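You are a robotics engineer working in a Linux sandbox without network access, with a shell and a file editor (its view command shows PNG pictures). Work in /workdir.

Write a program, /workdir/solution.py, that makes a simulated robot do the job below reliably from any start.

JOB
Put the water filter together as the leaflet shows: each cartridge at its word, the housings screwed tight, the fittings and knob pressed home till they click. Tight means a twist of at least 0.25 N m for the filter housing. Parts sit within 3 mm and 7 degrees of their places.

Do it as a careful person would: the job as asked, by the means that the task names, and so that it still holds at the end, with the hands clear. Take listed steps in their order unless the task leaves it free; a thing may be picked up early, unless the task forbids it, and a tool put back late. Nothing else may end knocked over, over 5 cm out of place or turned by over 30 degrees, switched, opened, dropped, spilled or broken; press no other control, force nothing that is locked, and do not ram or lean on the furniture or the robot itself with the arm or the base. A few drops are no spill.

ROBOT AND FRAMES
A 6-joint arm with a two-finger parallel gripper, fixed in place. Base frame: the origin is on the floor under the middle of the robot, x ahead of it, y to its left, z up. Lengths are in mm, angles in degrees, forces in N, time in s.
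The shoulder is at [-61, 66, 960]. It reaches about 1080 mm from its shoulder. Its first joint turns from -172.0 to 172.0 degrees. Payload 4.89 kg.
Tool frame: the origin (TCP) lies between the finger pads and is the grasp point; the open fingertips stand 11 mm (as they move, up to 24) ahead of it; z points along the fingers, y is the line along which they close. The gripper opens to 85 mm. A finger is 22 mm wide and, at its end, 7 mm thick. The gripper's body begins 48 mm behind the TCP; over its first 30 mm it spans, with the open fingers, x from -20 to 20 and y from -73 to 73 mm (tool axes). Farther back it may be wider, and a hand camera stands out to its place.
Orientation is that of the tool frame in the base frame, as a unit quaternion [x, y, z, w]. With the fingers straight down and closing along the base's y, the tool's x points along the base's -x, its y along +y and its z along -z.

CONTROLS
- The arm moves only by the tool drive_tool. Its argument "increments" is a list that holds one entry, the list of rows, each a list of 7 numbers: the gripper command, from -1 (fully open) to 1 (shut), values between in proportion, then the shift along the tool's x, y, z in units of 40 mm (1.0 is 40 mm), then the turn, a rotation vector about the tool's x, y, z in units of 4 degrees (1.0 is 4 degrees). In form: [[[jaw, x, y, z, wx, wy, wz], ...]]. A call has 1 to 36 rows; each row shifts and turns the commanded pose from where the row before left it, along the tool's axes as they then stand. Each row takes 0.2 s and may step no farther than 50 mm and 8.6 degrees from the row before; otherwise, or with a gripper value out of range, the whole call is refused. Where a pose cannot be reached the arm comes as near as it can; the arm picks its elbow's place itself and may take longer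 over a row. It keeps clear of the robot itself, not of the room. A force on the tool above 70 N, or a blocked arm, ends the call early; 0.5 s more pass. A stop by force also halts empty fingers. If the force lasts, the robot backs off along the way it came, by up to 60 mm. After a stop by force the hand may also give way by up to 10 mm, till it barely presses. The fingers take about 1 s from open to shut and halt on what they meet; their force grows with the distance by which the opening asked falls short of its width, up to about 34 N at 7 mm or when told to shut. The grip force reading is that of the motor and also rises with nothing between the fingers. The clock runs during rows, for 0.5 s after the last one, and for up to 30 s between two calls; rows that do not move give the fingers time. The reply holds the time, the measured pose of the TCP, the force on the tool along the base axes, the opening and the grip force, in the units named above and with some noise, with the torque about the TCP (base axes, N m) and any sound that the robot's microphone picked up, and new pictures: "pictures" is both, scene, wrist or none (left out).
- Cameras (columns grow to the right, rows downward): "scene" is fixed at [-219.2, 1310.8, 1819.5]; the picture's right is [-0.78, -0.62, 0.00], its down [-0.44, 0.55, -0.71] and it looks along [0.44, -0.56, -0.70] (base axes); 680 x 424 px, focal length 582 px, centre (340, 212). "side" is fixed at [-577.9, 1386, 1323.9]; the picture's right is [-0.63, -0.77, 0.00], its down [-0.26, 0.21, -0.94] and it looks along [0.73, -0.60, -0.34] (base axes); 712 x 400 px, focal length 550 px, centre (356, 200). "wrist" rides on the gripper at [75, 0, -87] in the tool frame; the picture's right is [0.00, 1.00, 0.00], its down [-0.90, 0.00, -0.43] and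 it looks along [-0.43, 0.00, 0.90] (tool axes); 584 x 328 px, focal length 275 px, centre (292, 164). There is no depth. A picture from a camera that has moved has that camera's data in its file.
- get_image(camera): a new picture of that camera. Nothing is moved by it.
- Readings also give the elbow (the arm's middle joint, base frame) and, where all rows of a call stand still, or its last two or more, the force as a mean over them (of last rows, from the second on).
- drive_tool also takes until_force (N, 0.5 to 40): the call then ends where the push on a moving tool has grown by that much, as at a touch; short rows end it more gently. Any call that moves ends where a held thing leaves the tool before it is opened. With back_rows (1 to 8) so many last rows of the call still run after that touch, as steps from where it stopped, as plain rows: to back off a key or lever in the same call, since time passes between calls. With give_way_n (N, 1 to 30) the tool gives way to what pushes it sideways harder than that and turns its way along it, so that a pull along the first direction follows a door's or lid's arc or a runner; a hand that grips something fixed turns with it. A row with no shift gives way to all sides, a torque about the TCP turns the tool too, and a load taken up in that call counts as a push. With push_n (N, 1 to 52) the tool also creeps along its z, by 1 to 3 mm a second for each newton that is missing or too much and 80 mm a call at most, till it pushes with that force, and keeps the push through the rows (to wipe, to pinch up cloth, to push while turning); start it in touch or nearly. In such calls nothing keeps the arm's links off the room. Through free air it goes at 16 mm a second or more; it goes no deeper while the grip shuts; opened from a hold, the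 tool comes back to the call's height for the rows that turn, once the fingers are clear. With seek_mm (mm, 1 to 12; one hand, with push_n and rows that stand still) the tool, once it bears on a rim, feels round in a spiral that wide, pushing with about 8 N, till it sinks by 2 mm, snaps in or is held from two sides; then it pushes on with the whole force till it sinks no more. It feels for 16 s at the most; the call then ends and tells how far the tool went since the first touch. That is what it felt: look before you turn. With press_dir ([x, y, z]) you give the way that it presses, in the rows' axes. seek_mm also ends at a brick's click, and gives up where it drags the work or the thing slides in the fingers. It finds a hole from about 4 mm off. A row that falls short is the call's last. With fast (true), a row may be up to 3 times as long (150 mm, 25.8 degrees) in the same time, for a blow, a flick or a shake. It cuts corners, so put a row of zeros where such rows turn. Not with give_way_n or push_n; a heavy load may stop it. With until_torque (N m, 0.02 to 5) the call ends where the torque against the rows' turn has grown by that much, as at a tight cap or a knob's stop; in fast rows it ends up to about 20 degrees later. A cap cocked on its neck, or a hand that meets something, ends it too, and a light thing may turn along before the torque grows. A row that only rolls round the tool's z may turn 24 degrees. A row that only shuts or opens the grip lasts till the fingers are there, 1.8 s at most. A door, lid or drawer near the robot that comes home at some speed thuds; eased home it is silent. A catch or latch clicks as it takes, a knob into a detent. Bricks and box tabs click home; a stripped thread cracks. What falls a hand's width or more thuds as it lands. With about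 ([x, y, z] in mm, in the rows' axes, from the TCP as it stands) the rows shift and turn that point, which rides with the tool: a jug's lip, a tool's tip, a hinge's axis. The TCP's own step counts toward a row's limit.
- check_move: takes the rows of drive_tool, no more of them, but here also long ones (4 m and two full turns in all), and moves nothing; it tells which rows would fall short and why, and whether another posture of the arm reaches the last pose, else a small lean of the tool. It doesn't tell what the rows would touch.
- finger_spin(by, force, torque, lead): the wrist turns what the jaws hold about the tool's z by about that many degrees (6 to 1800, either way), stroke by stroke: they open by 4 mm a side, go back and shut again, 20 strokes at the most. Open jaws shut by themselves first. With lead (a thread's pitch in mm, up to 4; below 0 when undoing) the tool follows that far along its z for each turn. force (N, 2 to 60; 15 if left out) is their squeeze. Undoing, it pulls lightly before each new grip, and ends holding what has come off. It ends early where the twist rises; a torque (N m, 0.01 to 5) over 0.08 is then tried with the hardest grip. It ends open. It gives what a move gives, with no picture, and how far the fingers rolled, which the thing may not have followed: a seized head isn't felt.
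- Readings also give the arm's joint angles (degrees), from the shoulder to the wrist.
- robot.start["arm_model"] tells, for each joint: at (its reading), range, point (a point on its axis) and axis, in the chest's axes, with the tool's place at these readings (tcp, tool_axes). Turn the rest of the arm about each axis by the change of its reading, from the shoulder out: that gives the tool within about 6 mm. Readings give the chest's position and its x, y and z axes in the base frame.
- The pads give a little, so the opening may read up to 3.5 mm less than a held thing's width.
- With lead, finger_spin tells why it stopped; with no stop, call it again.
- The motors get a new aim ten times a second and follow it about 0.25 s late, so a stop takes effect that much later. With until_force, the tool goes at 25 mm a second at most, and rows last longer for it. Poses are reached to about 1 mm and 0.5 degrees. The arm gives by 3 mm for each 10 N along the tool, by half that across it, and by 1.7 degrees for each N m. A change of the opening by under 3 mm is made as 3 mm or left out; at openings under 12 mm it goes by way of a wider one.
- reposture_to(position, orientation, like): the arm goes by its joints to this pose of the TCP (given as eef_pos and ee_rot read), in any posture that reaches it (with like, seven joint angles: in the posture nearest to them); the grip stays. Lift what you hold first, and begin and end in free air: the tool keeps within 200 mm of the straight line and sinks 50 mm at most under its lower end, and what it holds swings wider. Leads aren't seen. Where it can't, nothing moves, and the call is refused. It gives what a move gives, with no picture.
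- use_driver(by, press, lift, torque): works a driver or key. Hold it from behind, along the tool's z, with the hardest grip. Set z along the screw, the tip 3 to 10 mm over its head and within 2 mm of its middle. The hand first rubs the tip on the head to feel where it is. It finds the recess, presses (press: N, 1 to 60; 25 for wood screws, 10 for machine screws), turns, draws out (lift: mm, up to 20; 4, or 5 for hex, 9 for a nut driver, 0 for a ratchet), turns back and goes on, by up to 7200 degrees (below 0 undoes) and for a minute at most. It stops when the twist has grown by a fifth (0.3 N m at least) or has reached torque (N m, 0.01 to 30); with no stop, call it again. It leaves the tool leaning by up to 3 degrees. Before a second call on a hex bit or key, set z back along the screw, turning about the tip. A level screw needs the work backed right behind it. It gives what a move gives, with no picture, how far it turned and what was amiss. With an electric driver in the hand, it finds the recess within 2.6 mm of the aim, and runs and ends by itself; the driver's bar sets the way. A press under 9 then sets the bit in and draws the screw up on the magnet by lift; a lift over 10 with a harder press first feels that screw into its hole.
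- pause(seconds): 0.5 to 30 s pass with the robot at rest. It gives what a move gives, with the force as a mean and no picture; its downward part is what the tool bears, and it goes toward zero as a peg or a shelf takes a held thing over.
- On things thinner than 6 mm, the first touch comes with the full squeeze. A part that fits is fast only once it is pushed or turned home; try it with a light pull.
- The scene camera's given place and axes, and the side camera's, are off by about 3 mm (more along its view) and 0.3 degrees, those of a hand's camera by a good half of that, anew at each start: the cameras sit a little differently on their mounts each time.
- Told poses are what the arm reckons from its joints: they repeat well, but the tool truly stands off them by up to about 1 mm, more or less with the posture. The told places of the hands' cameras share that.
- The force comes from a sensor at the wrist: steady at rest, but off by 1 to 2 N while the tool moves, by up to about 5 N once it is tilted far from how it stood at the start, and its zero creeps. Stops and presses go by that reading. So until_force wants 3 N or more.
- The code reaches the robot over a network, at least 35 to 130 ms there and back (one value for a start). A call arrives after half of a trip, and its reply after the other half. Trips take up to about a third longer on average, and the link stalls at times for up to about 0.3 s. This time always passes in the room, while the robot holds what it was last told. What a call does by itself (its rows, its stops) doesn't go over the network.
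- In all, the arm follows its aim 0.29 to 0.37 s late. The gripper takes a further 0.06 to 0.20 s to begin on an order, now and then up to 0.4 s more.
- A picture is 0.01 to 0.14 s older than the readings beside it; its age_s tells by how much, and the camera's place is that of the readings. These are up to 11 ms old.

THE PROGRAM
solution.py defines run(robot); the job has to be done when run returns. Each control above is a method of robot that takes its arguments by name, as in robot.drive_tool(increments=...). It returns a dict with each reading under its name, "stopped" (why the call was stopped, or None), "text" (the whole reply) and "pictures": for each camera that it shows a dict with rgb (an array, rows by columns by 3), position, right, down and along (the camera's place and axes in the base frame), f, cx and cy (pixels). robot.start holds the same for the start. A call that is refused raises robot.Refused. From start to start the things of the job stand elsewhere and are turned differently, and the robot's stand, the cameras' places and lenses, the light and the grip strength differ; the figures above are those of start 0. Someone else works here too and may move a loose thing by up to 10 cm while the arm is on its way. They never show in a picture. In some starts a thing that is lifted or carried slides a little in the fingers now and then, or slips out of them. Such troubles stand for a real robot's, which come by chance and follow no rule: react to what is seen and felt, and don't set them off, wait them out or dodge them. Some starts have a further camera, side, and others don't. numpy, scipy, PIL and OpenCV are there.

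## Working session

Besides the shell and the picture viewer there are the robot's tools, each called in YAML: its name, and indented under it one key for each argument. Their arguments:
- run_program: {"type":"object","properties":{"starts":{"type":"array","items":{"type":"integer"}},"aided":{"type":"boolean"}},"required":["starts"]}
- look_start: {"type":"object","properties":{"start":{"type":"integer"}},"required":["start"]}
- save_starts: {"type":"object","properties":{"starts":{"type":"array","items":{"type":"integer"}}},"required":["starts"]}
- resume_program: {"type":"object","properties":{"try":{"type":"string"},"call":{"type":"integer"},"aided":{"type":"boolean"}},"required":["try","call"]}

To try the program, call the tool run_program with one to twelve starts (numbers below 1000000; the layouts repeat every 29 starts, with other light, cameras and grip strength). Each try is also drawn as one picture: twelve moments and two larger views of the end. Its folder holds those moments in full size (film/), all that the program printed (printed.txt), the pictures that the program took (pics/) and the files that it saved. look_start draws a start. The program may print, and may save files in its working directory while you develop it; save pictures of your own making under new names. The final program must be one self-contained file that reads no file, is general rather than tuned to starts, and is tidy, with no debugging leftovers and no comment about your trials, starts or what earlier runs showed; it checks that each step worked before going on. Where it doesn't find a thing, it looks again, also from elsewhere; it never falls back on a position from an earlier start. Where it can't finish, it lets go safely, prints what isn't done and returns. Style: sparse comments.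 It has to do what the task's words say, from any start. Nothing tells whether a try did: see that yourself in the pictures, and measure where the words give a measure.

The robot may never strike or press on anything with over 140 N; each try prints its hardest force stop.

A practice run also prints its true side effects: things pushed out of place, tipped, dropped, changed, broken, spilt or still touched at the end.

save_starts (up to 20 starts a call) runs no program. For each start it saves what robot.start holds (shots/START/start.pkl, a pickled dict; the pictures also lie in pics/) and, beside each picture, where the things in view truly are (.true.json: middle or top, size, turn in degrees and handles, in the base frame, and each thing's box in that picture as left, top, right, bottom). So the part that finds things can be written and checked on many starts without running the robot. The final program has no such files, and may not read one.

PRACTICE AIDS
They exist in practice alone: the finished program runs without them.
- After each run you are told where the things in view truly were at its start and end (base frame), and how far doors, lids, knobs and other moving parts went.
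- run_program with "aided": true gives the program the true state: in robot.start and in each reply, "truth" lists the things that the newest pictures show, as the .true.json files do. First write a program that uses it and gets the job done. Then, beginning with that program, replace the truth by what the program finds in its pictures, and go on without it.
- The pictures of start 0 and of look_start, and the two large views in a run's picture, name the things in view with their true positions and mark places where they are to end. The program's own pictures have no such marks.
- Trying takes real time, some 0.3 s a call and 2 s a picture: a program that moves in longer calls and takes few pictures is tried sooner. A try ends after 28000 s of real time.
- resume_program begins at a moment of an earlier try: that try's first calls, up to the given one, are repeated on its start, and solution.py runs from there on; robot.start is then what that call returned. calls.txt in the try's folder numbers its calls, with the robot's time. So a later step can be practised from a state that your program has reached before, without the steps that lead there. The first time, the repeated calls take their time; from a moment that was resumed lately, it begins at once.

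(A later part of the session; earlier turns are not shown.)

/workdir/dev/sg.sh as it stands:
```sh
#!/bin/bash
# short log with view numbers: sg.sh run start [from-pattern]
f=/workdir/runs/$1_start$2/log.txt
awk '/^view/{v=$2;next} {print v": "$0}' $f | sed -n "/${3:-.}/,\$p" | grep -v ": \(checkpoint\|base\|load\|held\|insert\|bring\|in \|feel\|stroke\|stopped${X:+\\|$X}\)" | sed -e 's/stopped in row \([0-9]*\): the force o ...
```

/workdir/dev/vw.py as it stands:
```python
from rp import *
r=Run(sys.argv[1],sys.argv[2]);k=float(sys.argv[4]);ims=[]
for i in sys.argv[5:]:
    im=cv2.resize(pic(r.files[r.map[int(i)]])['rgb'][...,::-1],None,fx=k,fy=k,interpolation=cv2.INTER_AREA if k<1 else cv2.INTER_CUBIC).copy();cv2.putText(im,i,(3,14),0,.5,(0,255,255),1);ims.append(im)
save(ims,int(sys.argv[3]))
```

run_program:
  starts: [304,306,307,311,290,291,292,294]

```text
start 304: the program crashed; ended at 892 s after 343 calls; force stops 0; side effects: purifier spout is still touched; picture: runs/031_start304/film.png
truly, at the start (base frame, mm): filter base middle [528.0, -552.0, 767.0], turned -180.0 degrees; housing seal middle [614.0, -411.0, 755.0], turned -176.0 degrees; silt cartridge middle [732.0, -697.0, 783.0], turned -94.0 degrees; housing seal middle [526.0, -417.0, 755.0], turned -176.0 degrees; carbon cartridge middle [707.0, -429.0, 783.0], turned 167.0 degrees; housing seal middle [439.0, -424.0, 755.0], turned -176.0 degrees; mineral cartridge middle [747.0, -586.0, 783.0], turned -8.0 degrees; link tube middle [321.0, -703.0, 763.0], turned 45.0 degrees; link tube middle [268.0, -870.0, 763.0], turned -90.0 degrees; filter housing middle [802.0, -441.0, 768.0], turned -35.0 degrees; filter housing middle [858.0, -593.0, 768.0], turned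 -34.0 degrees; filter housing middle [836.0, -696.0, 768.0], turned -159.0 degrees; inlet elbow middle [121.0, -638.0, 748.0], turned 80.0 degrees; drain stopper middle [206.0, -725.0, 748.0], turned 142.0 degrees; pressure gauge middle [410.0, -664.0, 758.0], turned -14.0 degrees; filter spout middle [245.0, -432.0, 749.0], turned 4.0 degrees
truly, at the end (base frame, mm): filter base middle [527.0, -552.0, 767.0], turned -180.0 degrees; housing seal middle [613.0, -584.0, 771.0], turned -176.0 degrees; silt cartridge middle [613.0, -584.0, 811.0], turned -109.0 degrees; housing seal middle [527.0, -585.0, 771.0], turned -179.0 degrees; carbon cartridge middle [527.0, -584.0, 811.0], turned 167.0 degrees; housing seal middle [441.0, -584.0, 771.0], turned 169.0 degrees; mineral cartridge middle [441.0, -584.0, 811.0], turned -23.0 degrees; link tube middle [582.0, -510.0, 791.0], turned 0.0 degrees; link tube middle [472.0, -510.0, 791.0], turned 180.0 degrees; filter housing middle [613.0, -584.0, 823.0], turned -171.0 degrees; filter housing middle [441.0, -584.0, 823.0], turned -126.0 degrees; filter housing middle [527.0, -584.0, 823.0], turned 140.0 degrees; inlet elbow middle [665.0, -510.0, 787.0], turned 180.0 degrees; drain stopper middle [627.0, -510.0, 782.0], turned 88.0 degrees; pressure gauge middle [527.0, -510.0, 786.0], turned 180.0 degrees; filter spout middle [394.0, -490.0, 856.0], turned -180.0 degrees
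Traceback (most recent call last):
  File "solution.py", line 2479, in run
    job.assemble()
    ~~~~~~~~~~~~^^
  File "solution.py", line 2464, in assemble
    self.do_step(step)
    ~~~~~~~~~~~~^^^^^^
  File "solution.py", line 2448, in do_step
    if not self.work_on(sites):
           ~~~~~~~~~~~~^^^^^^^
  File "solution.py", line 2436, in work_on
    action()
    ~~~~~~^^
  File "solution.py", line 2301, in carry
    held, hitch = self.insert(part, held, move, site)
                  ~~~~~~~~~~~^^^^^^^^^^^^^^^^^^^^^^^^
  File "solution.py", line 2214, in insert
    held = sight_load(kind, held, view)
  File "solution.py", line 1934, in sight_load
    note('load', kind.name, round(share, 2), delta(view.tool @ held, T, view.tool), 'slid', round(slid_share, 2), delta(view.tool @ held, slid, view.tool), 'SLID' * (slid_share > max(1.2 * share + .04, .25)))  #dbg
                                                                                                                                                            ~~~~~~~^~~~~~~~~~~~~~~~~~~~~~~~~~~~~~~~~~~~~~~~~~~~
TypeError: can't multiply sequence by non-int of type 'numpy.bool'

start 306: the program crashed; ended at 873 s after 324 calls; force stops 0; side effects: purifier spout is still touched; picture: runs/031_start306/film.png
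truly, at the start (base frame, mm): filter base middle [547.0, -457.0, 767.0], turned 180.0 degrees; housing seal middle [625.0, -329.0, 755.0], turned -177.0 degrees; silt cartridge middle [612.0, -595.0, 783.0], turned 106.0 degrees; housing seal middle [537.0, -334.0, 755.0], turned -177.0 degrees; carbon cartridge middle [765.0, -355.0, 783.0], turned 104.0 degrees; housing seal middle [449.0, -338.0, 755.0], turned -177.0 degrees; mineral cartridge middle [751.0, -483.0, 783.0], turned -70.0 degrees; link tube middle [263.0, -307.0, 763.0], turned 26.0 degrees; link tube middle [205.0, -383.0, 763.0], turned 38.0 degrees; filter housing middle [852.0, -325.0, 789.0], turned -165.0 degrees; filter housing middle [856.0, -500.0, 768.0], turned 116.0 degrees; filter housing middle [851.0, -659.0, 768.0], turned -147.0 degrees; inlet elbow middle [260.0, -649.0, 748.0], turned -23.0 degrees; drain stopper middle [515.0, -636.0, 748.0], turned -146.0 degrees; pressure gauge middle [442.0, -574.0, 758.0], turned -143.0 degrees; filter spout middle [186.0, -521.0, 749.0], turned 62.0 degrees
truly, at the end (base frame, mm): filter base middle [547.0, -457.0, 767.0], turned 180.0 degrees; housing seal middle [633.0, -489.0, 771.0], turned -178.0 degrees; silt cartridge middle [634.0, -489.0, 811.0], turned 151.0 degrees; housing seal middle [547.0, -490.0, 771.0], turned -158.0 degrees; carbon cartridge middle [548.0, -489.0, 811.0], turned 74.0 degrees; housing seal middle [461.0, -489.0, 771.0], turned -147.0 degrees; mineral cartridge middle [462.0, -489.0, 811.0], turned -55.0 degrees; link tube middle [602.0, -415.0, 791.0], turned 0.0 degrees; link tube middle [494.0, -415.0, 791.0], turned 0.0 degrees; filter housing middle [633.0, -489.0, 823.0], turned -159.0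 degrees; filter housing middle [547.0, -489.0, 823.0], turned 122.0 degrees; filter housing middle [461.0, -489.0, 823.0], turned -82.0 degrees; inlet elbow middle [686.0, -415.0, 787.0], turned 178.0 degrees; drain stopper middle [647.0, -415.0, 782.0], turned 92.0 degrees; pressure gauge middle [547.0, -415.0, 786.0], turned -179.0 degrees; filter spout middle [804.0, -362.0, 762.0], turned 70.0 degrees
Traceback (most recent call last):
  File "solution.py", line 2479, in run
    job.assemble()
    ~~~~~~~~~~~~^^
  File "solution.py", line 2464, in assemble
    self.do_step(step)
    ~~~~~~~~~~~~^^^^^^
  File "solution.py", line 2448, in do_step
    if not self.work_on(sites):
           ~~~~~~~~~~~~^^^^^^^
  File "solution.py", line 2436, in work_on
    action()
    ~~~~~~^^
  File "solution.py", line 2299, in carry
    self.lay(part, held, move.width, move.target)
    ~~~~~~~~^^^^^^^^^^^^^^^^^^^^^^^^^^^^^^^^^^^^^
  File "solution.py", line 2172, in lay
    held = sight_load(part.kind, held, view)
  File "solution.py", line 1934, in sight_load
    note('load', kind.name, round(share, 2), delta(view.tool @ held, T, view.tool), 'slid', round(slid_share, 2), delta(view.tool @ held, slid, view.tool), 'SLID' * (slid_share > max(1.2 * share + .04, .25)))  #dbg
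                                                                                                                                                            ~~~~~~~^~~~~~~~~~~~~~~~~~~~~~~~~~~~~~~~~~~~~~~~~~~~
TypeError: can't multiply sequence by non-int of type 'numpy.bool'

start 307: the program crashed; ended at 1122 s after 436 calls; force stops 0; side effects: purifier spout is still touched; picture: runs/031_start307/film.png
truly, at the start (base frame, mm): filter base middle [441.0, 504.0, 767.0], turned -88.0 degrees; housing seal middle [300.0, 634.0, 755.0], turned -100.0 degrees; silt cartridge middle [519.0, 704.0, 783.0], turned 2.0 degrees; housing seal middle [284.0, 547.0, 755.0], turned -100.0 degrees; carbon cartridge middle [325.0, 716.0, 783.0], turned -7.0 degrees; housing seal middle [268.0, 461.0, 755.0], turned -100.0 degrees; mineral cartridge middle [387.0, 719.0, 783.0], turned 16.0 degrees; link tube middle [527.0, 126.0, 763.0], turned -76.0 degrees; link tube middle [559.0, 336.0, 763.0], turned -178.0 degrees; filter housing middle [314.0, 798.0, 789.0], turned -79.0 degrees; filter housing middle [412.0, 810.0, 789.0], turned -89.0 degrees; filter housing middle [580.0, 871.0, 768.0], turned -27.0 degrees; inlet elbow middle [305.0, 161.0, 748.0], turned -62.0 degrees; drain stopper middle [550.0, 429.0, 748.0], turned 59.0 degrees; pressure gauge middle [567.0, 486.0, 758.0], turned -91.0 degrees; filter spout middle [269.0, 316.0, 756.0], turned -108.0 degrees
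truly, at the end (base frame, mm): filter base middle [441.0, 504.0, 767.0], turned -88.0 degrees; housing seal middle [470.0, 591.0, 771.0], turned -113.0 degrees; silt cartridge middle [470.0, 591.0, 811.0], turned 31.0 degrees; housing seal middle [473.0, 505.0, 771.0], turned -100.0 degrees; carbon cartridge middle [474.0, 506.0, 811.0], turned -22.0 degrees; housing seal middle [476.0, 419.0, 771.0], turned 72.0 degrees; mineral cartridge middle [476.0, 420.0, 811.0], turned 16.0 degrees; link tube middle [401.0, 450.0, 791.0], turned 92.0 degrees; link tube middle [397.0, 557.0, 791.0], turned 92.0 degrees; filter housing middle [470.0, 591.0, 823.0], turned -55.0 degrees; filter housing middle [473.0, 505.0, 823.0], turned -95.0 degrees; filter housing middle [476.0, 419.0, 823.0], turned -15.0 degrees; inlet elbow middle [394.0, 641.0, 787.0], turned -89.0 degrees; drain stopper middle [396.0, 603.0, 782.0], turned 171.0 degrees; pressure gauge middle [399.0, 503.0, 786.0], turned -88.0 degrees; filter spout middle [386.0, 768.0, 764.0], turned 81.0 degrees
Traceback (most recent call last):
  File "solution.py", line 2479, in run
    job.assemble()
    ~~~~~~~~~~~~^^
  File "solution.py", line 2464, in assemble
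    self.do_step(step)
    ~~~~~~~~~~~~^^^^^^
  File "solution.py", line 2448, in do_step
    if not self.work_on(sites):
           ~~~~~~~~~~~~^^^^^^^
  File "solution.py", line 2436, in work_on
    action()
    ~~~~~~^^
  File "solution.py", line 2299, in carry
    self.lay(part, held, move.width, move.target)
    ~~~~~~~~^^^^^^^^^^^^^^^^^^^^^^^^^^^^^^^^^^^^^
  File "solution.py", line 2172, in lay
    held = sight_load(part.kind, held, view)
  File "solution.py", line 1934, in sight_load
    note('load', kind.name, round(share, 2), delta(view.tool @ held, T, view.tool), 'slid', round(slid_share, 2), delta(view.tool @ held, slid, view.tool), 'SLID' * (slid_share > max(1.2 * share + .04, .25)))  #dbg
                                                                                                                                                            ~~~~~~~^~~~~~~~~~~~~~~~~~~~~~~~~~~~~~~~~~~~~~~~~~~~
TypeError: can't multiply sequence by non-int of type 'numpy.bool'

start 311: the program crashed; ended at 1070 s after 415 calls; force stops 0; side effects: purifier spout is still touched; picture: runs/031_start311/film.png
truly, at the start (base frame, mm): filter base middle [560.0, -527.0, 767.0], turned -180.0 degrees; housing seal middle [648.0, -383.0, 755.0], turned -180.0 degrees; silt cartridge middle [766.0, -656.0, 783.0], turned -87.0 degrees; housing seal middle [560.0, -383.0, 755.0], turned -180.0 degrees; carbon cartridge middle [749.0, -475.0, 783.0], turned 15.0 degrees; housing seal middle [472.0, -383.0, 755.0], turned -180.0 degrees; mineral cartridge middle [757.0, -555.0, 783.0], turned 166.0 degrees; link tube middle [337.0, -651.0, 763.0], turned 32.0 degrees; link tube middle [226.0, -508.0, 763.0], turned 80.0 degrees; filter housing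 middle [844.0, -409.0, 768.0], turned -165.0 degrees; filter housing middle [840.0, -563.0, 768.0], turned -172.0 degrees; filter housing middle [870.0, -688.0, 768.0], turned 73.0 degrees; inlet elbow middle [302.0, -338.0, 748.0], turned -10.0 degrees; drain stopper middle [233.0, -553.0, 748.0], turned -91.0 degrees; pressure gauge middle [452.0, -651.0, 758.0], turned 137.0 degrees; filter spout middle [383.0, -324.0, 744.0], turned 86.0 degrees
truly, at the end (base frame, mm): filter base middle [558.0, -528.0, 767.0], turned 179.0 degrees; housing seal middle [644.0, -561.0, 771.0], turned 114.0 degrees; silt cartridge middle [643.0, -561.0, 811.0], turned -103.0 degrees; housing seal middle [558.0, -560.0, 771.0], turned -164.0 degrees; carbon cartridge middle [558.0, -560.0, 811.0], turned -30.0 degrees; housing seal middle [471.0, -558.0, 771.0], turned -151.0 degrees; mineral cartridge middle [471.0, -559.0, 811.0], turned 135.0 degrees; link tube middle [612.0, -486.0, 791.0], turned 179.0 degrees; link tube middle [505.0, -485.0, 791.0], turned -1.0 degrees; filter housing middle [472.0, -559.0, 823.0], turned -131.0 degrees; filter housing middle [644.0, -561.0, 823.0], turned 37.0 degrees; filter housing middle [558.0, -560.0, 823.0], turned 129.0 degrees; inlet elbow middle [697.0, -488.0, 787.0], turned 178.0 degrees; drain stopper middle [658.0, -487.0, 782.0], turned 56.0 degrees; pressure gauge middle [558.0, -486.0, 786.0], turned -180.0 degrees; filter spout middle [426.0, -465.0, 858.0], turned 179.0 degrees
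Traceback (most recent call last):
  File "solution.py", line 2479, in run
    job.assemble()
    ~~~~~~~~~~~~^^
  File "solution.py", line 2464, in assemble
    self.do_step(step)
    ~~~~~~~~~~~~^^^^^^
  File "solution.py", line 2448, in do_step
    if not self.work_on(sites):
           ~~~~~~~~~~~~^^^^^^^
  File "solution.py", line 2436, in work_on
    action()
    ~~~~~~^^
  File "solution.py", line 2301, in carry
    held, hitch = self.insert(part, held, move, site)
                  ~~~~~~~~~~~^^^^^^^^^^^^^^^^^^^^^^^^
  File "solution.py", line 2214, in insert
    held = sight_load(kind, held, view)
  File "solution.py", line 1934, in sight_load
    note('load', kind.name, round(share, 2), delta(view.tool @ held, T, view.tool), 'slid', round(slid_share, 2), delta(view.tool @ held, slid, view.tool), 'SLID' * (slid_share > max(1.2 * share + .04, .25)))  #dbg
                                                                                                                                                            ~~~~~~~^~~~~~~~~~~~~~~~~~~~~~~~~~~~~~~~~~~~~~~~~~~~
TypeError: can't multiply sequence by non-int of type 'numpy.bool'

start 290: the program ran to its end; ended at 245 s after 79 calls; force stops 0; side effects: none; picture: runs/031_start290/film.png
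truly, at the start (base frame, mm): filter base middle [416.0, 556.0, 767.0], turned -91.0 degrees; housing seal middle [283.0, 648.0, 755.0], turned -90.0 degrees; silt cartridge middle [501.0, 748.0, 783.0], turned -12.0 degrees; housing seal middle [283.0, 560.0, 755.0], turned -90.0 degrees; carbon cartridge middle [259.0, 729.0, 783.0], turned 12.0 degrees; housing seal middle [283.0, 472.0, 755.0], turned -90.0 degrees; mineral cartridge middle [425.0, 746.0, 783.0], turned -101.0 degrees; link tube middle [550.0, 570.0, 763.0], turned 7.0 degrees; link tube middle [546.0, 442.0, 763.0], turned -20.0 degrees; filter housing middle [280.0, 848.0, 768.0], turned 126.0 degrees; filter housing middle [406.0, 868.0, 768.0], turned -74.0 degrees; filter housing middle [537.0, 866.0, 768.0], turned 50.0 degrees; inlet elbow middle [560.0, 162.0, 748.0], turned 125.0 degrees; drain stopper middle [555.0, 509.0, 748.0], turned 143.0 degrees; pressure gauge middle [545.0, 645.0, 758.0], turned 11.0 degrees; filter spout middle [331.0, 311.0, 749.0], turned -128.0 degrees
truly, at the end (base frame, mm): filter base middle [416.0, 556.0, 767.0], turned -91.0 degrees; housing seal middle [449.0, 642.0, 771.0], turned -108.0 degrees; silt cartridge middle [449.0, 642.0, 811.0], turned 18.0 degrees; housing seal middle [448.0, 556.0, 771.0], turned -75.0 degrees; carbon cartridge middle [448.0, 556.0, 811.0], turned 12.0 degrees; housing seal middle [447.0, 470.0, 771.0], turned -74.0 degrees; mineral cartridge middle [446.0, 470.0, 811.0], turned -86.0 degrees; link tube middle [550.0, 570.0, 763.0], turned 7.0 degrees; link tube middle [546.0, 442.0, 763.0], turned -20.0 degrees; filter housing middle [280.0, 848.0, 768.0], turned 126.0 degrees; filter housing middle [615.0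, 272.0, 769.0], turned 1.0 degrees; filter housing middle [537.0, 866.0, 768.0], turned 50.0 degrees; inlet elbow middle [560.0, 162.0, 748.0], turned 125.0 degrees; drain stopper middle [555.0, 509.0, 748.0], turned 143.0 degrees; pressure gauge middle [545.0, 645.0, 758.0], turned 11.0 degrees; filter spout middle [331.0, 311.0, 749.0], turned -128.0 degrees
Stopped: the housing did not go home
Not done: housing, housing, housing, link, link, stopper, elbow, gauge, knob, spout

start 291: the program ran to its end; ended at 1646 s after 930 calls; force stops 0; side effects: none; picture: runs/031_start291/film.png
truly, at the start (base frame, mm): filter base middle [478.0, -464.0, 767.0], turned -178.0 degrees; housing seal middle [507.0, -328.0, 755.0], turned 177.0 degrees; silt cartridge middle [555.0, -626.0, 783.0], turned -133.0 degrees; housing seal middle [419.0, -324.0, 755.0], turned 177.0 degrees; carbon cartridge middle [663.0, -307.0, 783.0], turned 41.0 degrees; housing seal middle [332.0, -319.0, 755.0], turned 177.0 degrees; mineral cartridge middle [665.0, -480.0, 783.0], turned -180.0 degrees; link tube middle [76.0, -426.0, 763.0], turned 72.0 degrees; link tube middle [169.0, -293.0, 763.0], turned -159.0 degrees; filter housing middle [774.0, -331.0, 789.0], turned 175.0 degrees; filter housing middle [751.0, -436.0, 768.0], turned 177.0 degrees; filter housing middle [702.0, -604.0, 768.0], turned 0.0 degrees; inlet elbow middle [142.0, -359.0, 748.0], turned 82.0 degrees; drain stopper middle [360.0, -586.0, 748.0], turned 60.0 degrees; pressure gauge middle [131.0, -678.0, 758.0], turned -116.0 degrees; filter spout middle [59.0, -621.0, 749.0], turned 56.0 degrees
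truly, at the end (base frame, mm): filter base middle [477.0, -465.0, 767.0], turned -178.0 degrees; housing seal middle [564.0, -494.0, 771.0], turned 178.0 degrees; silt cartridge middle [564.0, -494.0, 811.0], turned -115.0 degrees; housing seal middle [479.0, -497.0, 771.0], turned -170.0 degrees; carbon cartridge middle [478.0, -497.0, 811.0], turned 56.0 degrees; housing seal middle [393.0, -500.0, 771.0], turned 175.0 degrees; mineral cartridge middle [392.0, -500.0, 811.0], turned -180.0 degrees; link tube middle [76.0, -426.0, 763.0], turned 72.0 degrees; link tube middle [169.0, -293.0, 763.0], turned -159.0 degrees; filter housing middle [774.0, -331.0, 789.0], turned 175.0 degrees; filter housing middle [757.0, -430.0, 768.0], turned 88.0 degrees; filter housing middle [478.0, -497.0, 823.0], turned -112.0 degrees; inlet elbow middle [142.0, -359.0, 748.0], turned 82.0 degrees; drain stopper middle [360.0, -586.0, 748.0], turned 60.0 degrees; pressure gauge middle [131.0, -678.0, 758.0], turned -116.0 degrees; filter spout middle [59.0, -621.0, 749.0], turned 56.0 degrees
Stopped: time
Not done: housing, housing, link, link, stopper, elbow, gauge, knob, spout

start 292: the program crashed; ended at 810 s after 293 calls; force stops 0; side effects: purifier spout is still touched; picture: runs/031_start292/film.png
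truly, at the start (base frame, mm): filter base middle [427.0, 560.0, 767.0], turned -90.0 degrees; housing seal middle [264.0, 629.0, 755.0], turned -86.0 degrees; silt cartridge middle [557.0, 642.0, 783.0], turned -57.0 degrees; housing seal middle [270.0, 541.0, 755.0], turned -86.0 degrees; carbon cartridge middle [290.0, 741.0, 783.0], turned -121.0 degrees; housing seal middle [276.0, 453.0, 755.0], turned -86.0 degrees; mineral cartridge middle [494.0, 774.0, 783.0], turned -61.0 degrees; link tube middle [571.0, 488.0, 763.0], turned -27.0 degrees; link tube middle [438.0, 193.0, 763.0], turned 87.0 degrees; filter housing middle [343.0, 859.0, 789.0], turned -110.0 degrees; filter housing middle [472.0, 875.0, 789.0], turned -97.0 degrees; filter housing middle [551.0, 865.0, 768.0], turned 89.0 degrees; inlet elbow middle [573.0, 169.0, 748.0], turned -59.0 degrees; drain stopper middle [331.0, 439.0, 748.0], turned -87.0 degrees; pressure gauge middle [601.0, 288.0, 758.0], turned 43.0 degrees; filter spout middle [301.0, 227.0, 749.0], turned -71.0 degrees
truly, at the end (base frame, mm): filter base middle [426.0, 559.0, 767.0], turned -90.0 degrees; housing seal middle [458.0, 645.0, 771.0], turned -105.0 degrees; silt cartridge middle [458.0, 645.0, 811.0], turned -27.0 degrees; housing seal middle [458.0, 559.0, 771.0], turned -71.0 degrees; carbon cartridge middle [458.0, 559.0, 811.0], turned -106.0 degrees; housing seal middle [458.0, 473.0, 771.0], turned -69.0 degrees; mineral cartridge middle [457.0, 473.0, 811.0], turned -61.0 degrees; link tube middle [384.0, 612.0, 791.0], turned -90.0 degrees; link tube middle [383.0, 504.0, 791.0], turned -90.0 degrees; filter housing middle [458.0, 473.0, 823.0], turned -119.0 degrees; filter housing middle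 [458.0, 559.0, 823.0], turned -103.0 degrees; filter housing middle [458.0, 645.0, 823.0], turned 172.0 degrees; inlet elbow middle [384.0, 698.0, 787.0], turned -88.0 degrees; drain stopper middle [384.0, 659.0, 782.0], turned -174.0 degrees; pressure gauge middle [384.0, 559.0, 786.0], turned -90.0 degrees; filter spout middle [416.0, 818.0, 763.0], turned 166.0 degrees
Traceback (most recent call last):
  File "solution.py", line 2479, in run
    job.assemble()
    ~~~~~~~~~~~~^^
  File "solution.py", line 2464, in assemble
    self.do_step(step)
    ~~~~~~~~~~~~^^^^^^
  File "solution.py", line 2448, in do_step
    if not self.work_on(sites):
           ~~~~~~~~~~~~^^^^^^^
  File "solution.py", line 2436, in work_on
    action()
    ~~~~~~^^
  File "solution.py", line 2299, in carry
    self.lay(part, held, move.width, move.target)
    ~~~~~~~~^^^^^^^^^^^^^^^^^^^^^^^^^^^^^^^^^^^^^
  File "solution.py", line 2172, in lay
    held = sight_load(part.kind, held, view)
  File "solution.py", line 1934, in sight_load
    note('load', kind.name, round(share, 2), delta(view.tool @ held, T, view.tool), 'slid', round(slid_share, 2), delta(view.tool @ held, slid, view.tool), 'SLID' * (slid_share > max(1.2 * share + .04, .25)))  #dbg
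                                                                                                                                                            ~~~~~~~^~~~~~~~~~~~~~~~~~~~~~~~~~~~~~~~~~~~~~~~~~~~
TypeError: can't multiply sequence by non-int of type 'numpy.bool'

start 294: the program crashed; ended at 795 s after 304 calls; force stops 0; side effects: purifier spout is still touched; picture: runs/031_start294/film.png
truly, at the start (base frame, mm): filter base middle [410.0, 394.0, 767.0], turned -92.0 degrees; housing seal middle [283.0, 498.0, 755.0], turned -90.0 degrees; silt cartridge middle [580.0, 617.0, 783.0], turned -114.0 degrees; housing seal middle [283.0, 410.0, 755.0], turned -90.0 degrees; carbon cartridge middle [293.0, 618.0, 783.0], turned -84.0 degrees; housing seal middle [283.0, 322.0, 755.0], turned -90.0 degrees; mineral cartridge middle [426.0, 600.0, 783.0], turned -54.0 degrees; link tube middle [590.0, 138.0, 763.0], turned 92.0 degrees; link tube middle [545.0, 391.0, 763.0], turned 173.0 degrees; filter housing middle [330.0, 704.0, 768.0], turned -91.0 degrees; filter housing middle [410.0, 723.0, 789.0], turned -103.0 degrees; filter housing middle [527.0, 742.0, 768.0], turned 68.0 degrees; inlet elbow middle [215.0, 328.0, 748.0], turned -2.0 degrees; drain stopper middle [357.0, 53.0, 748.0], turned 66.0 degrees; pressure gauge middle [572.0, 501.0, 758.0], turned 106.0 degrees; filter spout middle [550.0, 261.0, 749.0], turned 98.0 degrees
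truly, at the end (base frame, mm): filter base middle [409.0, 394.0, 767.0], turned -92.0 degrees; housing seal middle [444.0, 478.0, 771.0], turned -104.0 degrees; silt cartridge middle [444.0, 479.0, 811.0], turned -69.0 degrees; housing seal middle [441.0, 392.0, 771.0], turned -73.0 degrees; carbon cartridge middle [441.0, 393.0, 811.0], turned -69.0 degrees; housing seal middle [438.0, 306.0, 771.0], turned -90.0 degrees; mineral cartridge middle [437.0, 307.0, 811.0], turned -39.0 degrees; link tube middle [365.0, 342.0, 791.0], turned 88.0 degrees; link tube middle [369.0, 449.0, 791.0], turned -92.0 degrees; filter housing middle [441.0, 393.0, 823.0], turned -160.0 degrees; filter housing middle [444.0, 479.0, 823.0], turned -79.0 degrees; filter housing middle [438.0, 307.0, 823.0], turned -39.0 degrees; inlet elbow middle [372.0, 534.0, 787.0], turned -90.0 degrees; drain stopper middle [370.0, 495.0, 782.0], turned -146.0 degrees; pressure gauge middle [367.0, 396.0, 786.0], turned -90.0 degrees; filter spout middle [348.0, 250.0, 856.0], turned -42.0 degrees
Traceback (most recent call last):
  File "solution.py", line 2479, in run
    job.assemble()
    ~~~~~~~~~~~~^^
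  File "solution.py", line 2464, in assemble
    self.do_step(step)
    ~~~~~~~~~~~~^^^^^^
  File "solution.py", line 2448, in do_step
    if not self.work_on(sites):
           ~~~~~~~~~~~~^^^^^^^
  File "solution.py", line 2436, in work_on
    action()
    ~~~~~~^^
  File "solution.py", line 2301, in carry
    held, hitch = self.insert(part, held, move, site)
                  ~~~~~~~~~~~^^^^^^^^^^^^^^^^^^^^^^^^
  File "solution.py", line 2214, in insert
    held = sight_load(kind, held, view)
  File "solution.py", line 1934, in sight_load
    note('load', kind.name, round(share, 2), delta(view.tool @ held, T, view.tool), 'slid', round(slid_share, 2), delta(view.tool @ held, slid, view.tool), 'SLID' * (slid_share > max(1.2 * share + .04, .25)))  #dbg
                                                                                                                                                            ~~~~~~~^~~~~~~~~~~~~~~~~~~~~~~~~~~~~~~~~~~~~~~~~~~~
TypeError: can't multiply sequence by non-int of type 'numpy.bool'
```

```bash
cd /workdir; sed -i "s/'SLID' \* (slid_share > max(1.2 \* share + .04, .25))/'SLID' * bool(slid_share > max(1.2 * share + .04, .25))/" src/j_job.py; grep -n "' \* " src/*.py | cut -c1-60; awk '/^checkpoint 6/{f=1} f' runs/031_start290/log.txt | cut -c1-200 | head -40;  echo; cd dev; X=confirm W=170 ./sg.sh 031 291 "DONE, housing\|DONE housing" | head -60
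```

```text
src/j_job.py:46:    note('load', kind.name, round(share, 2),
checkpoint 6 186.6
CARRY housing (array([-265.8,   -0.7,   27.6]), 'tilt', 90.0, 'yaw', -162.8) to (array([224.5, 204.5,  28.3]), 'tilt', 90.0, 'yaw', 0.1) aside cost 11.1 gape 74.3 tilts [30. 30.]
view 45 [416. 838. 881.] 193.9
confirm housing 0.58 [ 0.3 -0.8 -0. ] 0.4
view 46 [409. 867. 829.] 195.3
confirm housing 0.69 [0.1 0.1 0. ] 0.1
pick housing short 1.9 None opening 56.7 56.3 F [-1.46 -0.03 -0.31]
view 47 [401. 898. 773.] 200.6
held 0.47 [0.1 0.  0. ][-0.6 -0.   1. ]
bring True 36 None 56.1
view 48 [615. 247. 790.] 208.8
load housing 0.02 [ 0. -0.  0.][ 0. -0. -0.] slid 0.26 [-0.2  0.1  3.8][-0.7 -4.8  1.1] SLID
view 49 [614. 280. 845.] 214.4
confirm housing 0.66 [-2.  -2.8  0. ] 2.9
CARRY housing (array([-350.5,  147. ,   27.9]), 'tilt', 90.0, 'yaw', -39.3) to (array([ 0., 32., 40.]), 'tilt', 0.0, 'yaw', -135.0) seated cost 4.8 gape 74.3 tilts [30. 60.]
CARRY housing (array([-350.5,  147. ,   27.9]), 'tilt', 90.0, 'yaw', -39.3) to (array([-0., 32., 40.]), 'tilt', 0.0, 'yaw', 90.0) seated cost 6.1 gape 74.3 tilts [30. 60.]
CARRY housing (array([-350.5,  147. ,   27.9]), 'tilt', 90.0, 'yaw', -39.3) to (array([ 0., 32., 40.]), 'tilt', 0.0, 'yaw', -135.0) seated cost 12.8 gape 74.3 tilts [30. 60.]
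CARRY housing (array([-350.5,  147. ,   27.9]), 'tilt', 90.0, 'yaw', -39.3) to (array([-0., 32., 40.]), 'tilt', 0.0, 'yaw', 90.0) seated cost 14.1 gape 74.3 tilts [30. 60.]
CARRY housing (array([-350.5,  147. ,   27.9]), 'tilt', 90.0, 'yaw', -39.3) to (array([-0., 32., 40.]), 'tilt', 0.0, 'yaw', 120.0) seated cost 17.3 gape 74.3 tilts [36. 70.]
CARRY housing (array([-350.5,  147. ,   27.9]), 'tilt', 90.0, 'yaw', -39.3) to (array([-0., 32., 40.]), 'tilt', 0.0, 'yaw', 75.0) seated cost 20.7 gape 68.3 tilts [41. 60.]
CARRY housing (array([-350.5,  147. ,   27.9]), 'tilt', 90.0, 'yaw', -39.3) to (array([ 0., 32., 40.]), 'tilt', 0.0, 'yaw', -135.0) seated cost 20.8 gape 74.3 tilts [30. 60.]
CARRY housing (array([-350.5,  147. ,   27.9]), 'tilt', 90.0, 'yaw', -39.3) to (array([-0., 32., 40.]), 'tilt', 0.0, 'yaw', 90.0) seated cost 22.1 gape 74.3 tilts [30. 60.]
CARRY housing (array([-350.5,  147. ,   27.9]), 'tilt', 90.0, 'yaw', -39.3) to (array([-0., 32., 40.]), 'tilt', 0.0, 'yaw', 120.0) seated cost 25.3 gape 74.3 tilts [36. 70.]
CARRY housing (array([-350.5,  147. ,   27.9]), 'tilt', 90.0, 'yaw', -39.3) to (array([-0., 32., 40.]), 'tilt', 0.0, 'yaw', 75.0) seated cost 28.7 gape 68.3 tilts [41. 60.]
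CARRY housing (array([-350.5,  147. ,   27.9]), 'tilt', 90.0, 'yaw', -39.3) to (array([ 0., 32., 40.]), 'tilt', 0.0, 'yaw', -135.0) seated cost 28.8 gape 74.3 tilts [30. 60.]
CARRY housing (array([-350.5,  147. ,   27.9]), 'tilt', 90.0, 'yaw', -39.3) to (array([-0., 32., 40.]), 'tilt', 0.0, 'yaw', 90.0) seated cost 30.1 gape 74.3 tilts [30. 60.]
CARRY housing (array([-350.5,  147. ,   27.9]), 'tilt', 90.0, 'yaw', -39.3) to (array([-0., 32., 40.]), 'tilt', 0.0, 'yaw', 120.0) seated cost 33.3 gape 74.3 tilts [36. 70.]
CARRY housing (array([-350.5,  147. ,   27.9]), 'tilt', 90.0, 'yaw', -39.3) to (array([-0., 32., 40.]), 'tilt', 0.0, 'yaw', 75.0) seated cost 36.7 gape 68.3 tilts [41. 60.]
CARRY housing (array([-350.5,  147. ,   27.9]), 'tilt', 90.0, 'yaw', -39.3) to (array([ 0., 32., 40.]), 'tilt', 0.0, 'yaw', -135.0) seated cost 36.8 gape 74.3 tilts [30. 60.]
CARRY housing (array([-350.5,  147. ,   27.9]), 'tilt', 90.0, 'yaw', -39.3) to (array([-0., 32., 40.]), 'tilt', 0.0, 'yaw', 90.0) seated cost 38.1 gape 74.3 tilts [30. 60.]
CARRY housing (array([-350.5,  147. ,   27.9]), 'tilt', 90.0, 'yaw', -39.3) to (array([-0., 32., 40.]), 'tilt', 0.0, 'yaw', 120.0) seated cost 41.3 gape 74.3 tilts [36. 70.]
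CARRY housing (array([-350.5,  147. ,   27.9]), 'tilt', 90.0, 'yaw', -39.3) to (array([-0., 32., 40.]), 'tilt', 0.0, 'yaw', 75.0) seated cost 44.7 gape 68.3 tilts [41. 60.]
CARRY housing (array([-350.5,  147. ,   27.9]), 'tilt', 90.0, 'yaw', -39.3) to (array([ 0., 32., 40.]), 'tilt', 0.0, 'yaw', -135.0) seated cost 44.8 gape 74.3 tilts [30. 60.]
CARRY housing (array([-350.5,  147. ,   27.9]), 'tilt', 90.0, 'yaw', -39.3) to (array([-0., 32., 40.]), 'tilt', 0.0, 'yaw', 90.0) seated cost 46.1 gape 74.3 tilts [30. 60.]
CARRY housing (array([-350.5,  147. ,   27.9]), 'tilt', 90.0, 'yaw', -39.3) to (array([-0., 32., 40.]), 'tilt', 0.0, 'yaw', 120.0) seated cost 49.3 gape 74.3 tilts [36. 70.]
CARRY housing (array([-350.5,  147. ,   27.9]), 'tilt', 90.0, 'yaw', -39.3) to (array([-0., 32., 40.]), 'tilt', 0.0, 'yaw', 75.0) seated cost 52.7 gape 68.3 tilts [41. 60.]
CARRY housing (array([-350.5,  147. ,   27.9]), 'tilt', 90.0, 'yaw', -39.3) to (array([ 0., 32., 40.]), 'tilt', 0.0, 'yaw', -135.0) seated cost 52.8 gape 74.3 tilts [30. 60.]
CARRY housing (array([-350.5,  147. ,   27.9]), 'tilt', 90.0, 'yaw', -39.3) to (array([-0., 32., 40.]), 'tilt', 0.0, 'yaw', 90.0) seated cost 54.1 gape 74.3 tilts [30. 60.]
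CARRY housing (array([-350.5,  147. ,   27.9]), 'tilt', 90.0, 'yaw', -39.3) to (array([-0., 32., 40.]), 'tilt', 0.0, 'yaw', 120.0) seated cost 57.3 gape 74.3 tilts [36. 70.]
CARRY housing (array([-350.5,  147. ,   27.9]), 'tilt', 90.0, 'yaw', -39.3) to (array([-0., 32., 40.]), 'tilt', 0.0, 'yaw', 75.0) seated cost 60.7 gape 68.3 tilts [41. 60.]

51: DONE housing 277.5
51: CARRY housing ([-322, -15, 27]) t 89 y -4.8) to ([-86, 32, 40]) t 0 y 90.0) seated cost 4.7 gape 74.3 tilts [30. 60]
53: pick housing short 1.7 None opening 56.8 56.3 F [1.08 0.22 0]
71: HITCH blocked
73: REVIEW
83: shares []
83: CARRY housing ([-325, -21, 27]) t 89 y -4.8) to ([-86, 32, 40]) t 0 y 90.0) seated cost 5.1 gape 74.3 tilts [30. 60]
85: pick housing short 1.2 None opening 55.6 56.3 F [1.21 -0.22 0]
103: HITCH blocked
105: REVIEW
115: shares []
115: CARRY housing ([-326, -22, 27]) t 89 y -5.1) to ([-86, 32, 40]) t 0 y 60.0) seated cost 5.2 gape 74.3 tilts [38. 52]
117: pick housing short 0.5 None opening 55.6 56.3 F [1.93 -0.3 0]
135: HITCH blocked
137: REVIEW
147: shares []
147: CARRY housing ([-325, -22, 27]) t 89 y -4.8) to ([-86, 32, 40]) t 0 y 30.0) seated cost 5.3 gape 74.3 tilts [38. 52]
149: pick housing short 1.1 None opening 55.6 56.3 F [1.72 -0.17 -0]
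167: HITCH blocked
169: REVIEW
179: shares []
179: CARRY housing ([-327, -21, 27]) t 89 y -4.7) to ([-86, 32, 40]) t 0 y 75.0) seated cost 5.8 gape 74.3 tilts [38. 52]
181: pick housing short 2.4 None opening 53.2 56.3 F [1.72 -0.21 -0]
199: HITCH blocked
201: REVIEW
211: shares []
211: CARRY housing ([-326, -18, 27]) t 89 y -5.0) to ([-86, 32, 40]) t 0 y 75.0) seated cost 6.2 gape 74.3 tilts [30. 60]
213: pick housing short 0.5 None opening 53.2 56.3 F [1.38 -0.34 0]
231: HITCH blocked
233: REVIEW
243: shares []
243: CARRY housing ([-328, -18, 27]) t 89 y -6.5) to ([-86, 32, 40]) t 0 y 150.0) seated cost 6.5 gape 74.3 tilts [38. 52]
245: pick housing short 1.0 None opening 55.6 56.3 F [1.38 -0.26 -0]
263: HITCH blocked
265: REVIEW
275: shares []
275: CARRY housing ([-329, -17, 27]) t 89 y -6.3) to ([-86, 32, 40]) t 0 y 15.0) seated cost 6.9 gape 74.3 tilts [30. 60]
277: pick housing short 1.0 None opening 53.2 56.3 F [1.64 -0.53 0]
295: HITCH blocked
297: REVIEW
307: shares []
307: CARRY housing ([-331, -18. , 27]) t 89 y -6.0) to ([-86, 32, 40]) t 0 y 45.0) seated cost 7.2 gape 74.3 tilts [30. 60]
309: pick housing short 1.0 None opening 53.2 56.3 F [1.71 -0.51 0]
327: HITCH blocked
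329: REVIEW
339: shares []
339: CARRY housing ([-331, -19, 27]) t 89 y -5.0) to ([-86, 32, 40]) t 0 y -150.0) seated cost 7.4 gape 74.3 tilts [38. 52]
341: pick housing short 0.7 None opening 55.9 56.3 F [1.62 -0.25 0]
359: HITCH blocked
```

```bash
cd /workdir/dev; awk '/^DONE housing/{f=1} f' ../runs/031_start291/log.txt | cut -c1-150 | head -24; sed -n '/^class Space/,/^def footing/p' ../src/g_space.py; OMP_NUM_THREADS=1 python3 vw.py 031 291 3 1 52 53 54 55 56 57; cp /tmp/v.png /tmp/v291.png;  OMP_NUM_THREADS=1 python3 vw.py 031 290 3 1 47 48 49
```

```text
DONE housing 277.5
checkpoint 7 277.5
CARRY housing (array([-322.9,  -15.3,   27.4]), 'tilt', 89.9, 'yaw', -4.8) to (array([-86.,  32.,  40.]), 'tilt', 0.0, 'yaw', 90.0) seated cost 4.7 ga
view 52 [ 652. -430.  874.] 284.0
confirm housing 0.54 [-0.1 -0.3 -0. ] 0.3
view 53 [ 683. -431.  822.] 285.4
confirm housing 0.54 [-0.7 -0.1  0. ] 0.3
pick housing short 1.7 None opening 56.8 56.3 F [1.08 0.22 0.19]
view 54 [ 708. -433.  774.] 290.6
held 0.52 [0.6 0.9 0.3][-0.3  0.1  0.5]
bring True 28 None 56.8
view 55 [ 563. -487.  958.] 297.2
load housing 0.56 [-0.   0.1  0. ][ 0.1 -0.2 -0.1] slid 0.54 [-0.6  0.1  1.2][ 0.1  1.  -0.1] 
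base 0 0 [0. 0. 0.] -0.0
insert housing 0 0
feel 75.2 sunk 0.0 [-0.51 -0.09  6.64]
view 56 [ 562. -486.  953.] 302.2
load housing 0.55 [-0.   0.1  0. ][ 0.   0.  -0.1] slid 0.57 [-0.5  0.1  1.2][ 0.   1.3 -0.1] 
base 0 0 [0. 0. 0.] -0.0
insert housing 3 0
feel 75.5 sunk 0.1 [ 0.43 -0.64  7.07]
view 57 [ 563. -490.  952.] 306.9
load housing 0.58 [0.1 0.  0. ][ 0.   0.2 -0.1] slid 0.57 [ 0.1  0.1 -0. ][ 0.   0.2 -0.1] 
base 0 0 [0. 0. 0.] -0.0
class Space:
    """What stands on the bench, as a map of heights, and which poses and paths keep clear of it."""

    def __init__(self, bench, heights, failures=()):
        self.bench, self.to_bench, self.heights, self.failures = bench, inv(bench), heights, failures
        self.grown = {}
        coarse = cv2.dilate(heights, np.ones((9, 9), np.uint8))[4::8, 4::8]
        reach = np.hypot(*np.mgrid[-8:9, -8:9]) * 8 * CELL
        self.for_links = ndimage.grey_dilation(coarse, footprint=reach < LINK_GIRTH,
                                               structure=np.sqrt(np.maximum(LINK_GIRTH ** 2 - reach ** 2, 0)))

    def headroom(self, T, points, margin):
        """How high the lowest of the points, carried to poses T, is over what lies within margin of it."""
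        if margin not in self.grown:
            self.grown[margin] = cv2.dilate(self.heights, disc(margin / CELL))
        return self.over(self.grown[margin], CELL, apply(self.to_bench @ T, points))

    @staticmethod
    def over(heights, cell, points):
        column = np.clip((points[..., 0] - CORNER[0]) / cell + .5, 0, heights.shape[1] - 1).astype(int)
        row = np.clip((points[..., 1] - CORNER[1]) / cell + .5, 0, heights.shape[0] - 1).astype(int)
        return (points[..., 2] - heights[row, column]).min(-1)

    def reaches(self, T):
        """Which tool poses the arm can take with its links clear of everything."""
        posture = Posture(T.reshape(-1, 4, 4))
        return posture.possible() & (self.over(self.for_links, 8 * CELL, apply(self.to_bench, posture.links)) > 0)

    def fits(self, T, ok, width, margins, floor=None, load=None):
        """Which of the tool poses marked ok keep pads, knuckles and body that far from everything.

        floor: how near the pads may come to what is under them. load: points of a held thing.
        """
        tests = list(zip(hand_points(round(width)), margins, (margins[0] if floor is None else floor, *margins[1:])))
        if load is not None:
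            tests.append((load, margins[0], margins[0]))
        ok = ok.copy()
        for points, margin, height in tests:
            if ok.any():
                ok[ok] = self.headroom(T[ok], points, margin) > height
        return ok

    def free(self, T, width, margins, floor=None, load=None):
        return self.fits(T.reshape(-1, 4, 4), self.reaches(T), width, margins, floor, load)

    def disfavour(self, poses):
        """A cost for tool poses like those that have not worked before."""
        return sum(8 * (np.linalg.norm(poses[:, :3, 3] - T[:3, 3], axis=1) < 25) * (apart(poses, T) < 20)
                   for T in self.failures)

    def raised(self, T, width, load=None):
        """The pose T, lifted till hand and load are clear."""
        poses = moved(T, np.outer(np.arange(0, 260, 5), Z))
        return poses[self.free(poses, width, SNUG, load=load).argmax()]

    def route(self, start, end, width, load=None):
        """Poses that lead from start to end, or None."""
        A, B = self.raised(start, width, load), self.raised(end, width, load)

        def passable(P, Q, back=0):
            poses = between(P, Q, 14, 4, back)
            far = np.minimum(*(np.linalg.norm(poses[:, :3, 3] - E[:3, 3], axis=1) + 3 * apart(poses, E)
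                               for E in (A, B))) > 50
            return (self.free(poses[far], width, WIDE, load=load).all()
                    and self.free(poses[~far], width, TIGHT, load=load).all())

        def inward(T):
            return unit(unit((HUB - T[:3, 3]) * [1, 1, 0]) - self.bench[:3, 1])

        def leg(P, Q, step):
            return [] if np.allclose(P, Q) else [*between(P, Q, step)]

        low = min(A[2, 3], B[2, 3])
        for height, pull in sorted(itertools.product((0, 20, 45, 75, 110, 150, 200, 260), (0, 50, 130)),
                                   key=lambda option: option[0] + 1.5 * option[1]):
            P, Q = (moved(T, max(0, low + height - T[2, 3]) * Z + pull * inward(T)) for T in (A, B))
            if not self.free(np.array([P, Q]), width, TIGHT, load=load).all():
                continue
            for back in (0, HAND) if angle(A[:3, 2], B[:3, 2]) > 20 else (0,):
                if passable(P, Q, back) and (not pull or passable(A, P) and passable(Q, B)):
                    rise, sink = leg(start, A, 12) + leg(A, P, 35), leg(Q, B, 35) + leg(B, end, 12)
                    return rise + rise[-1:] + [*between(P, Q, back=back)] + [Q][:len(sink)] + sink
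        return None

    def way(self, start, end, width, load=None):
        """A route, if need be by a place high over the bench where the hand hangs straight and rolls round."""
        if (path := self.route(start, end, width, load)) is not None:
            return path
        for place in apply(self.bench, [(0, -60, 300), (200, 0, 300), (-150, -60, 300)]):
            slew = Posture(frame(DOWN, place)).angles[0]
            hanging = [frame(orientation(np.array([slew, 0, 0, Posture(T).angles[3]])), place) for T in (start, end)]
            stages, path = [start, *hanging, end], []
            for A, B in zip(stages, stages[1:]):
                if (leg := self.route(A, B, width, load)) is None:
                    break
                path += leg
            else:
                return path
        return None


TIGHT, SNUG, ROOMY, WIDE = (1, 2.5, 5), (2.5, 5, 10), (5, 9, 15), (15, 15, 15)


def first_heights(bench):
    """What is taken to be in the way before the bench has been seen: the robot's stand alone."""
    x, y = cell_places()
    hub = apply(inv(bench), HUB)
    return np.where(np.hypot(x - hub[0], y - hub[1]) < 110, 330, 0).astype(np.float32)


def first_cover(bench, tool):
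    """Heights that cover the unseen bench: higher towards the leaflet, but not where the hand already is."""
    x, y = cell_places()
    here = apply(inv(bench), tool[:3, 3])
    return np.minimum(np.clip((y - 110) * 2.5, 175, 420),
                      here[2] - 35 + 2 * np.maximum(np.hypot(x - here[0], y - here[1]) - 110, 0)).astype(np.float32)


def lookouts(mount, target, distance, tilts=(0, 15, 30, 45)):
    """Tool poses from which the hand camera has target in the clear part of its picture."""
    ways = np.array([turn(Z, a) @ turn(Y, t) @ -Z for t in tilts for a in range(0, 360, 30 if t else 360)])
    level_ways = turn(Z, np.arange(0, 360, 15)) @ X
    along, right = (x.reshape(-1, 3) for x in np.broadcast_arrays(ways[:, None], level_ways))
    down = unit(np.cross(along, right))
    R = np.stack([np.cross(down, along), down, along], -1) @ turn(X, -7)
    return frame(R, target - distance * along) @ inv(mount), angle(along, -Z)


def effort(A, B):
    """About how many rows it takes from pose A to poses B."""
    slew, pitch, yaw, roll = np.moveaxis(Posture(B).angles - Posture(A).angles, -1, 0)
    turned = np.sqrt((slew + roll) ** 2 + pitch ** 2 + yaw ** 2)
    return np.maximum(np.linalg.norm(B[..., :3, 3] - A[..., :3, 3], axis=-1) / ROW_SHIFT, turned / ROW_TURN)


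def footing(things):
```

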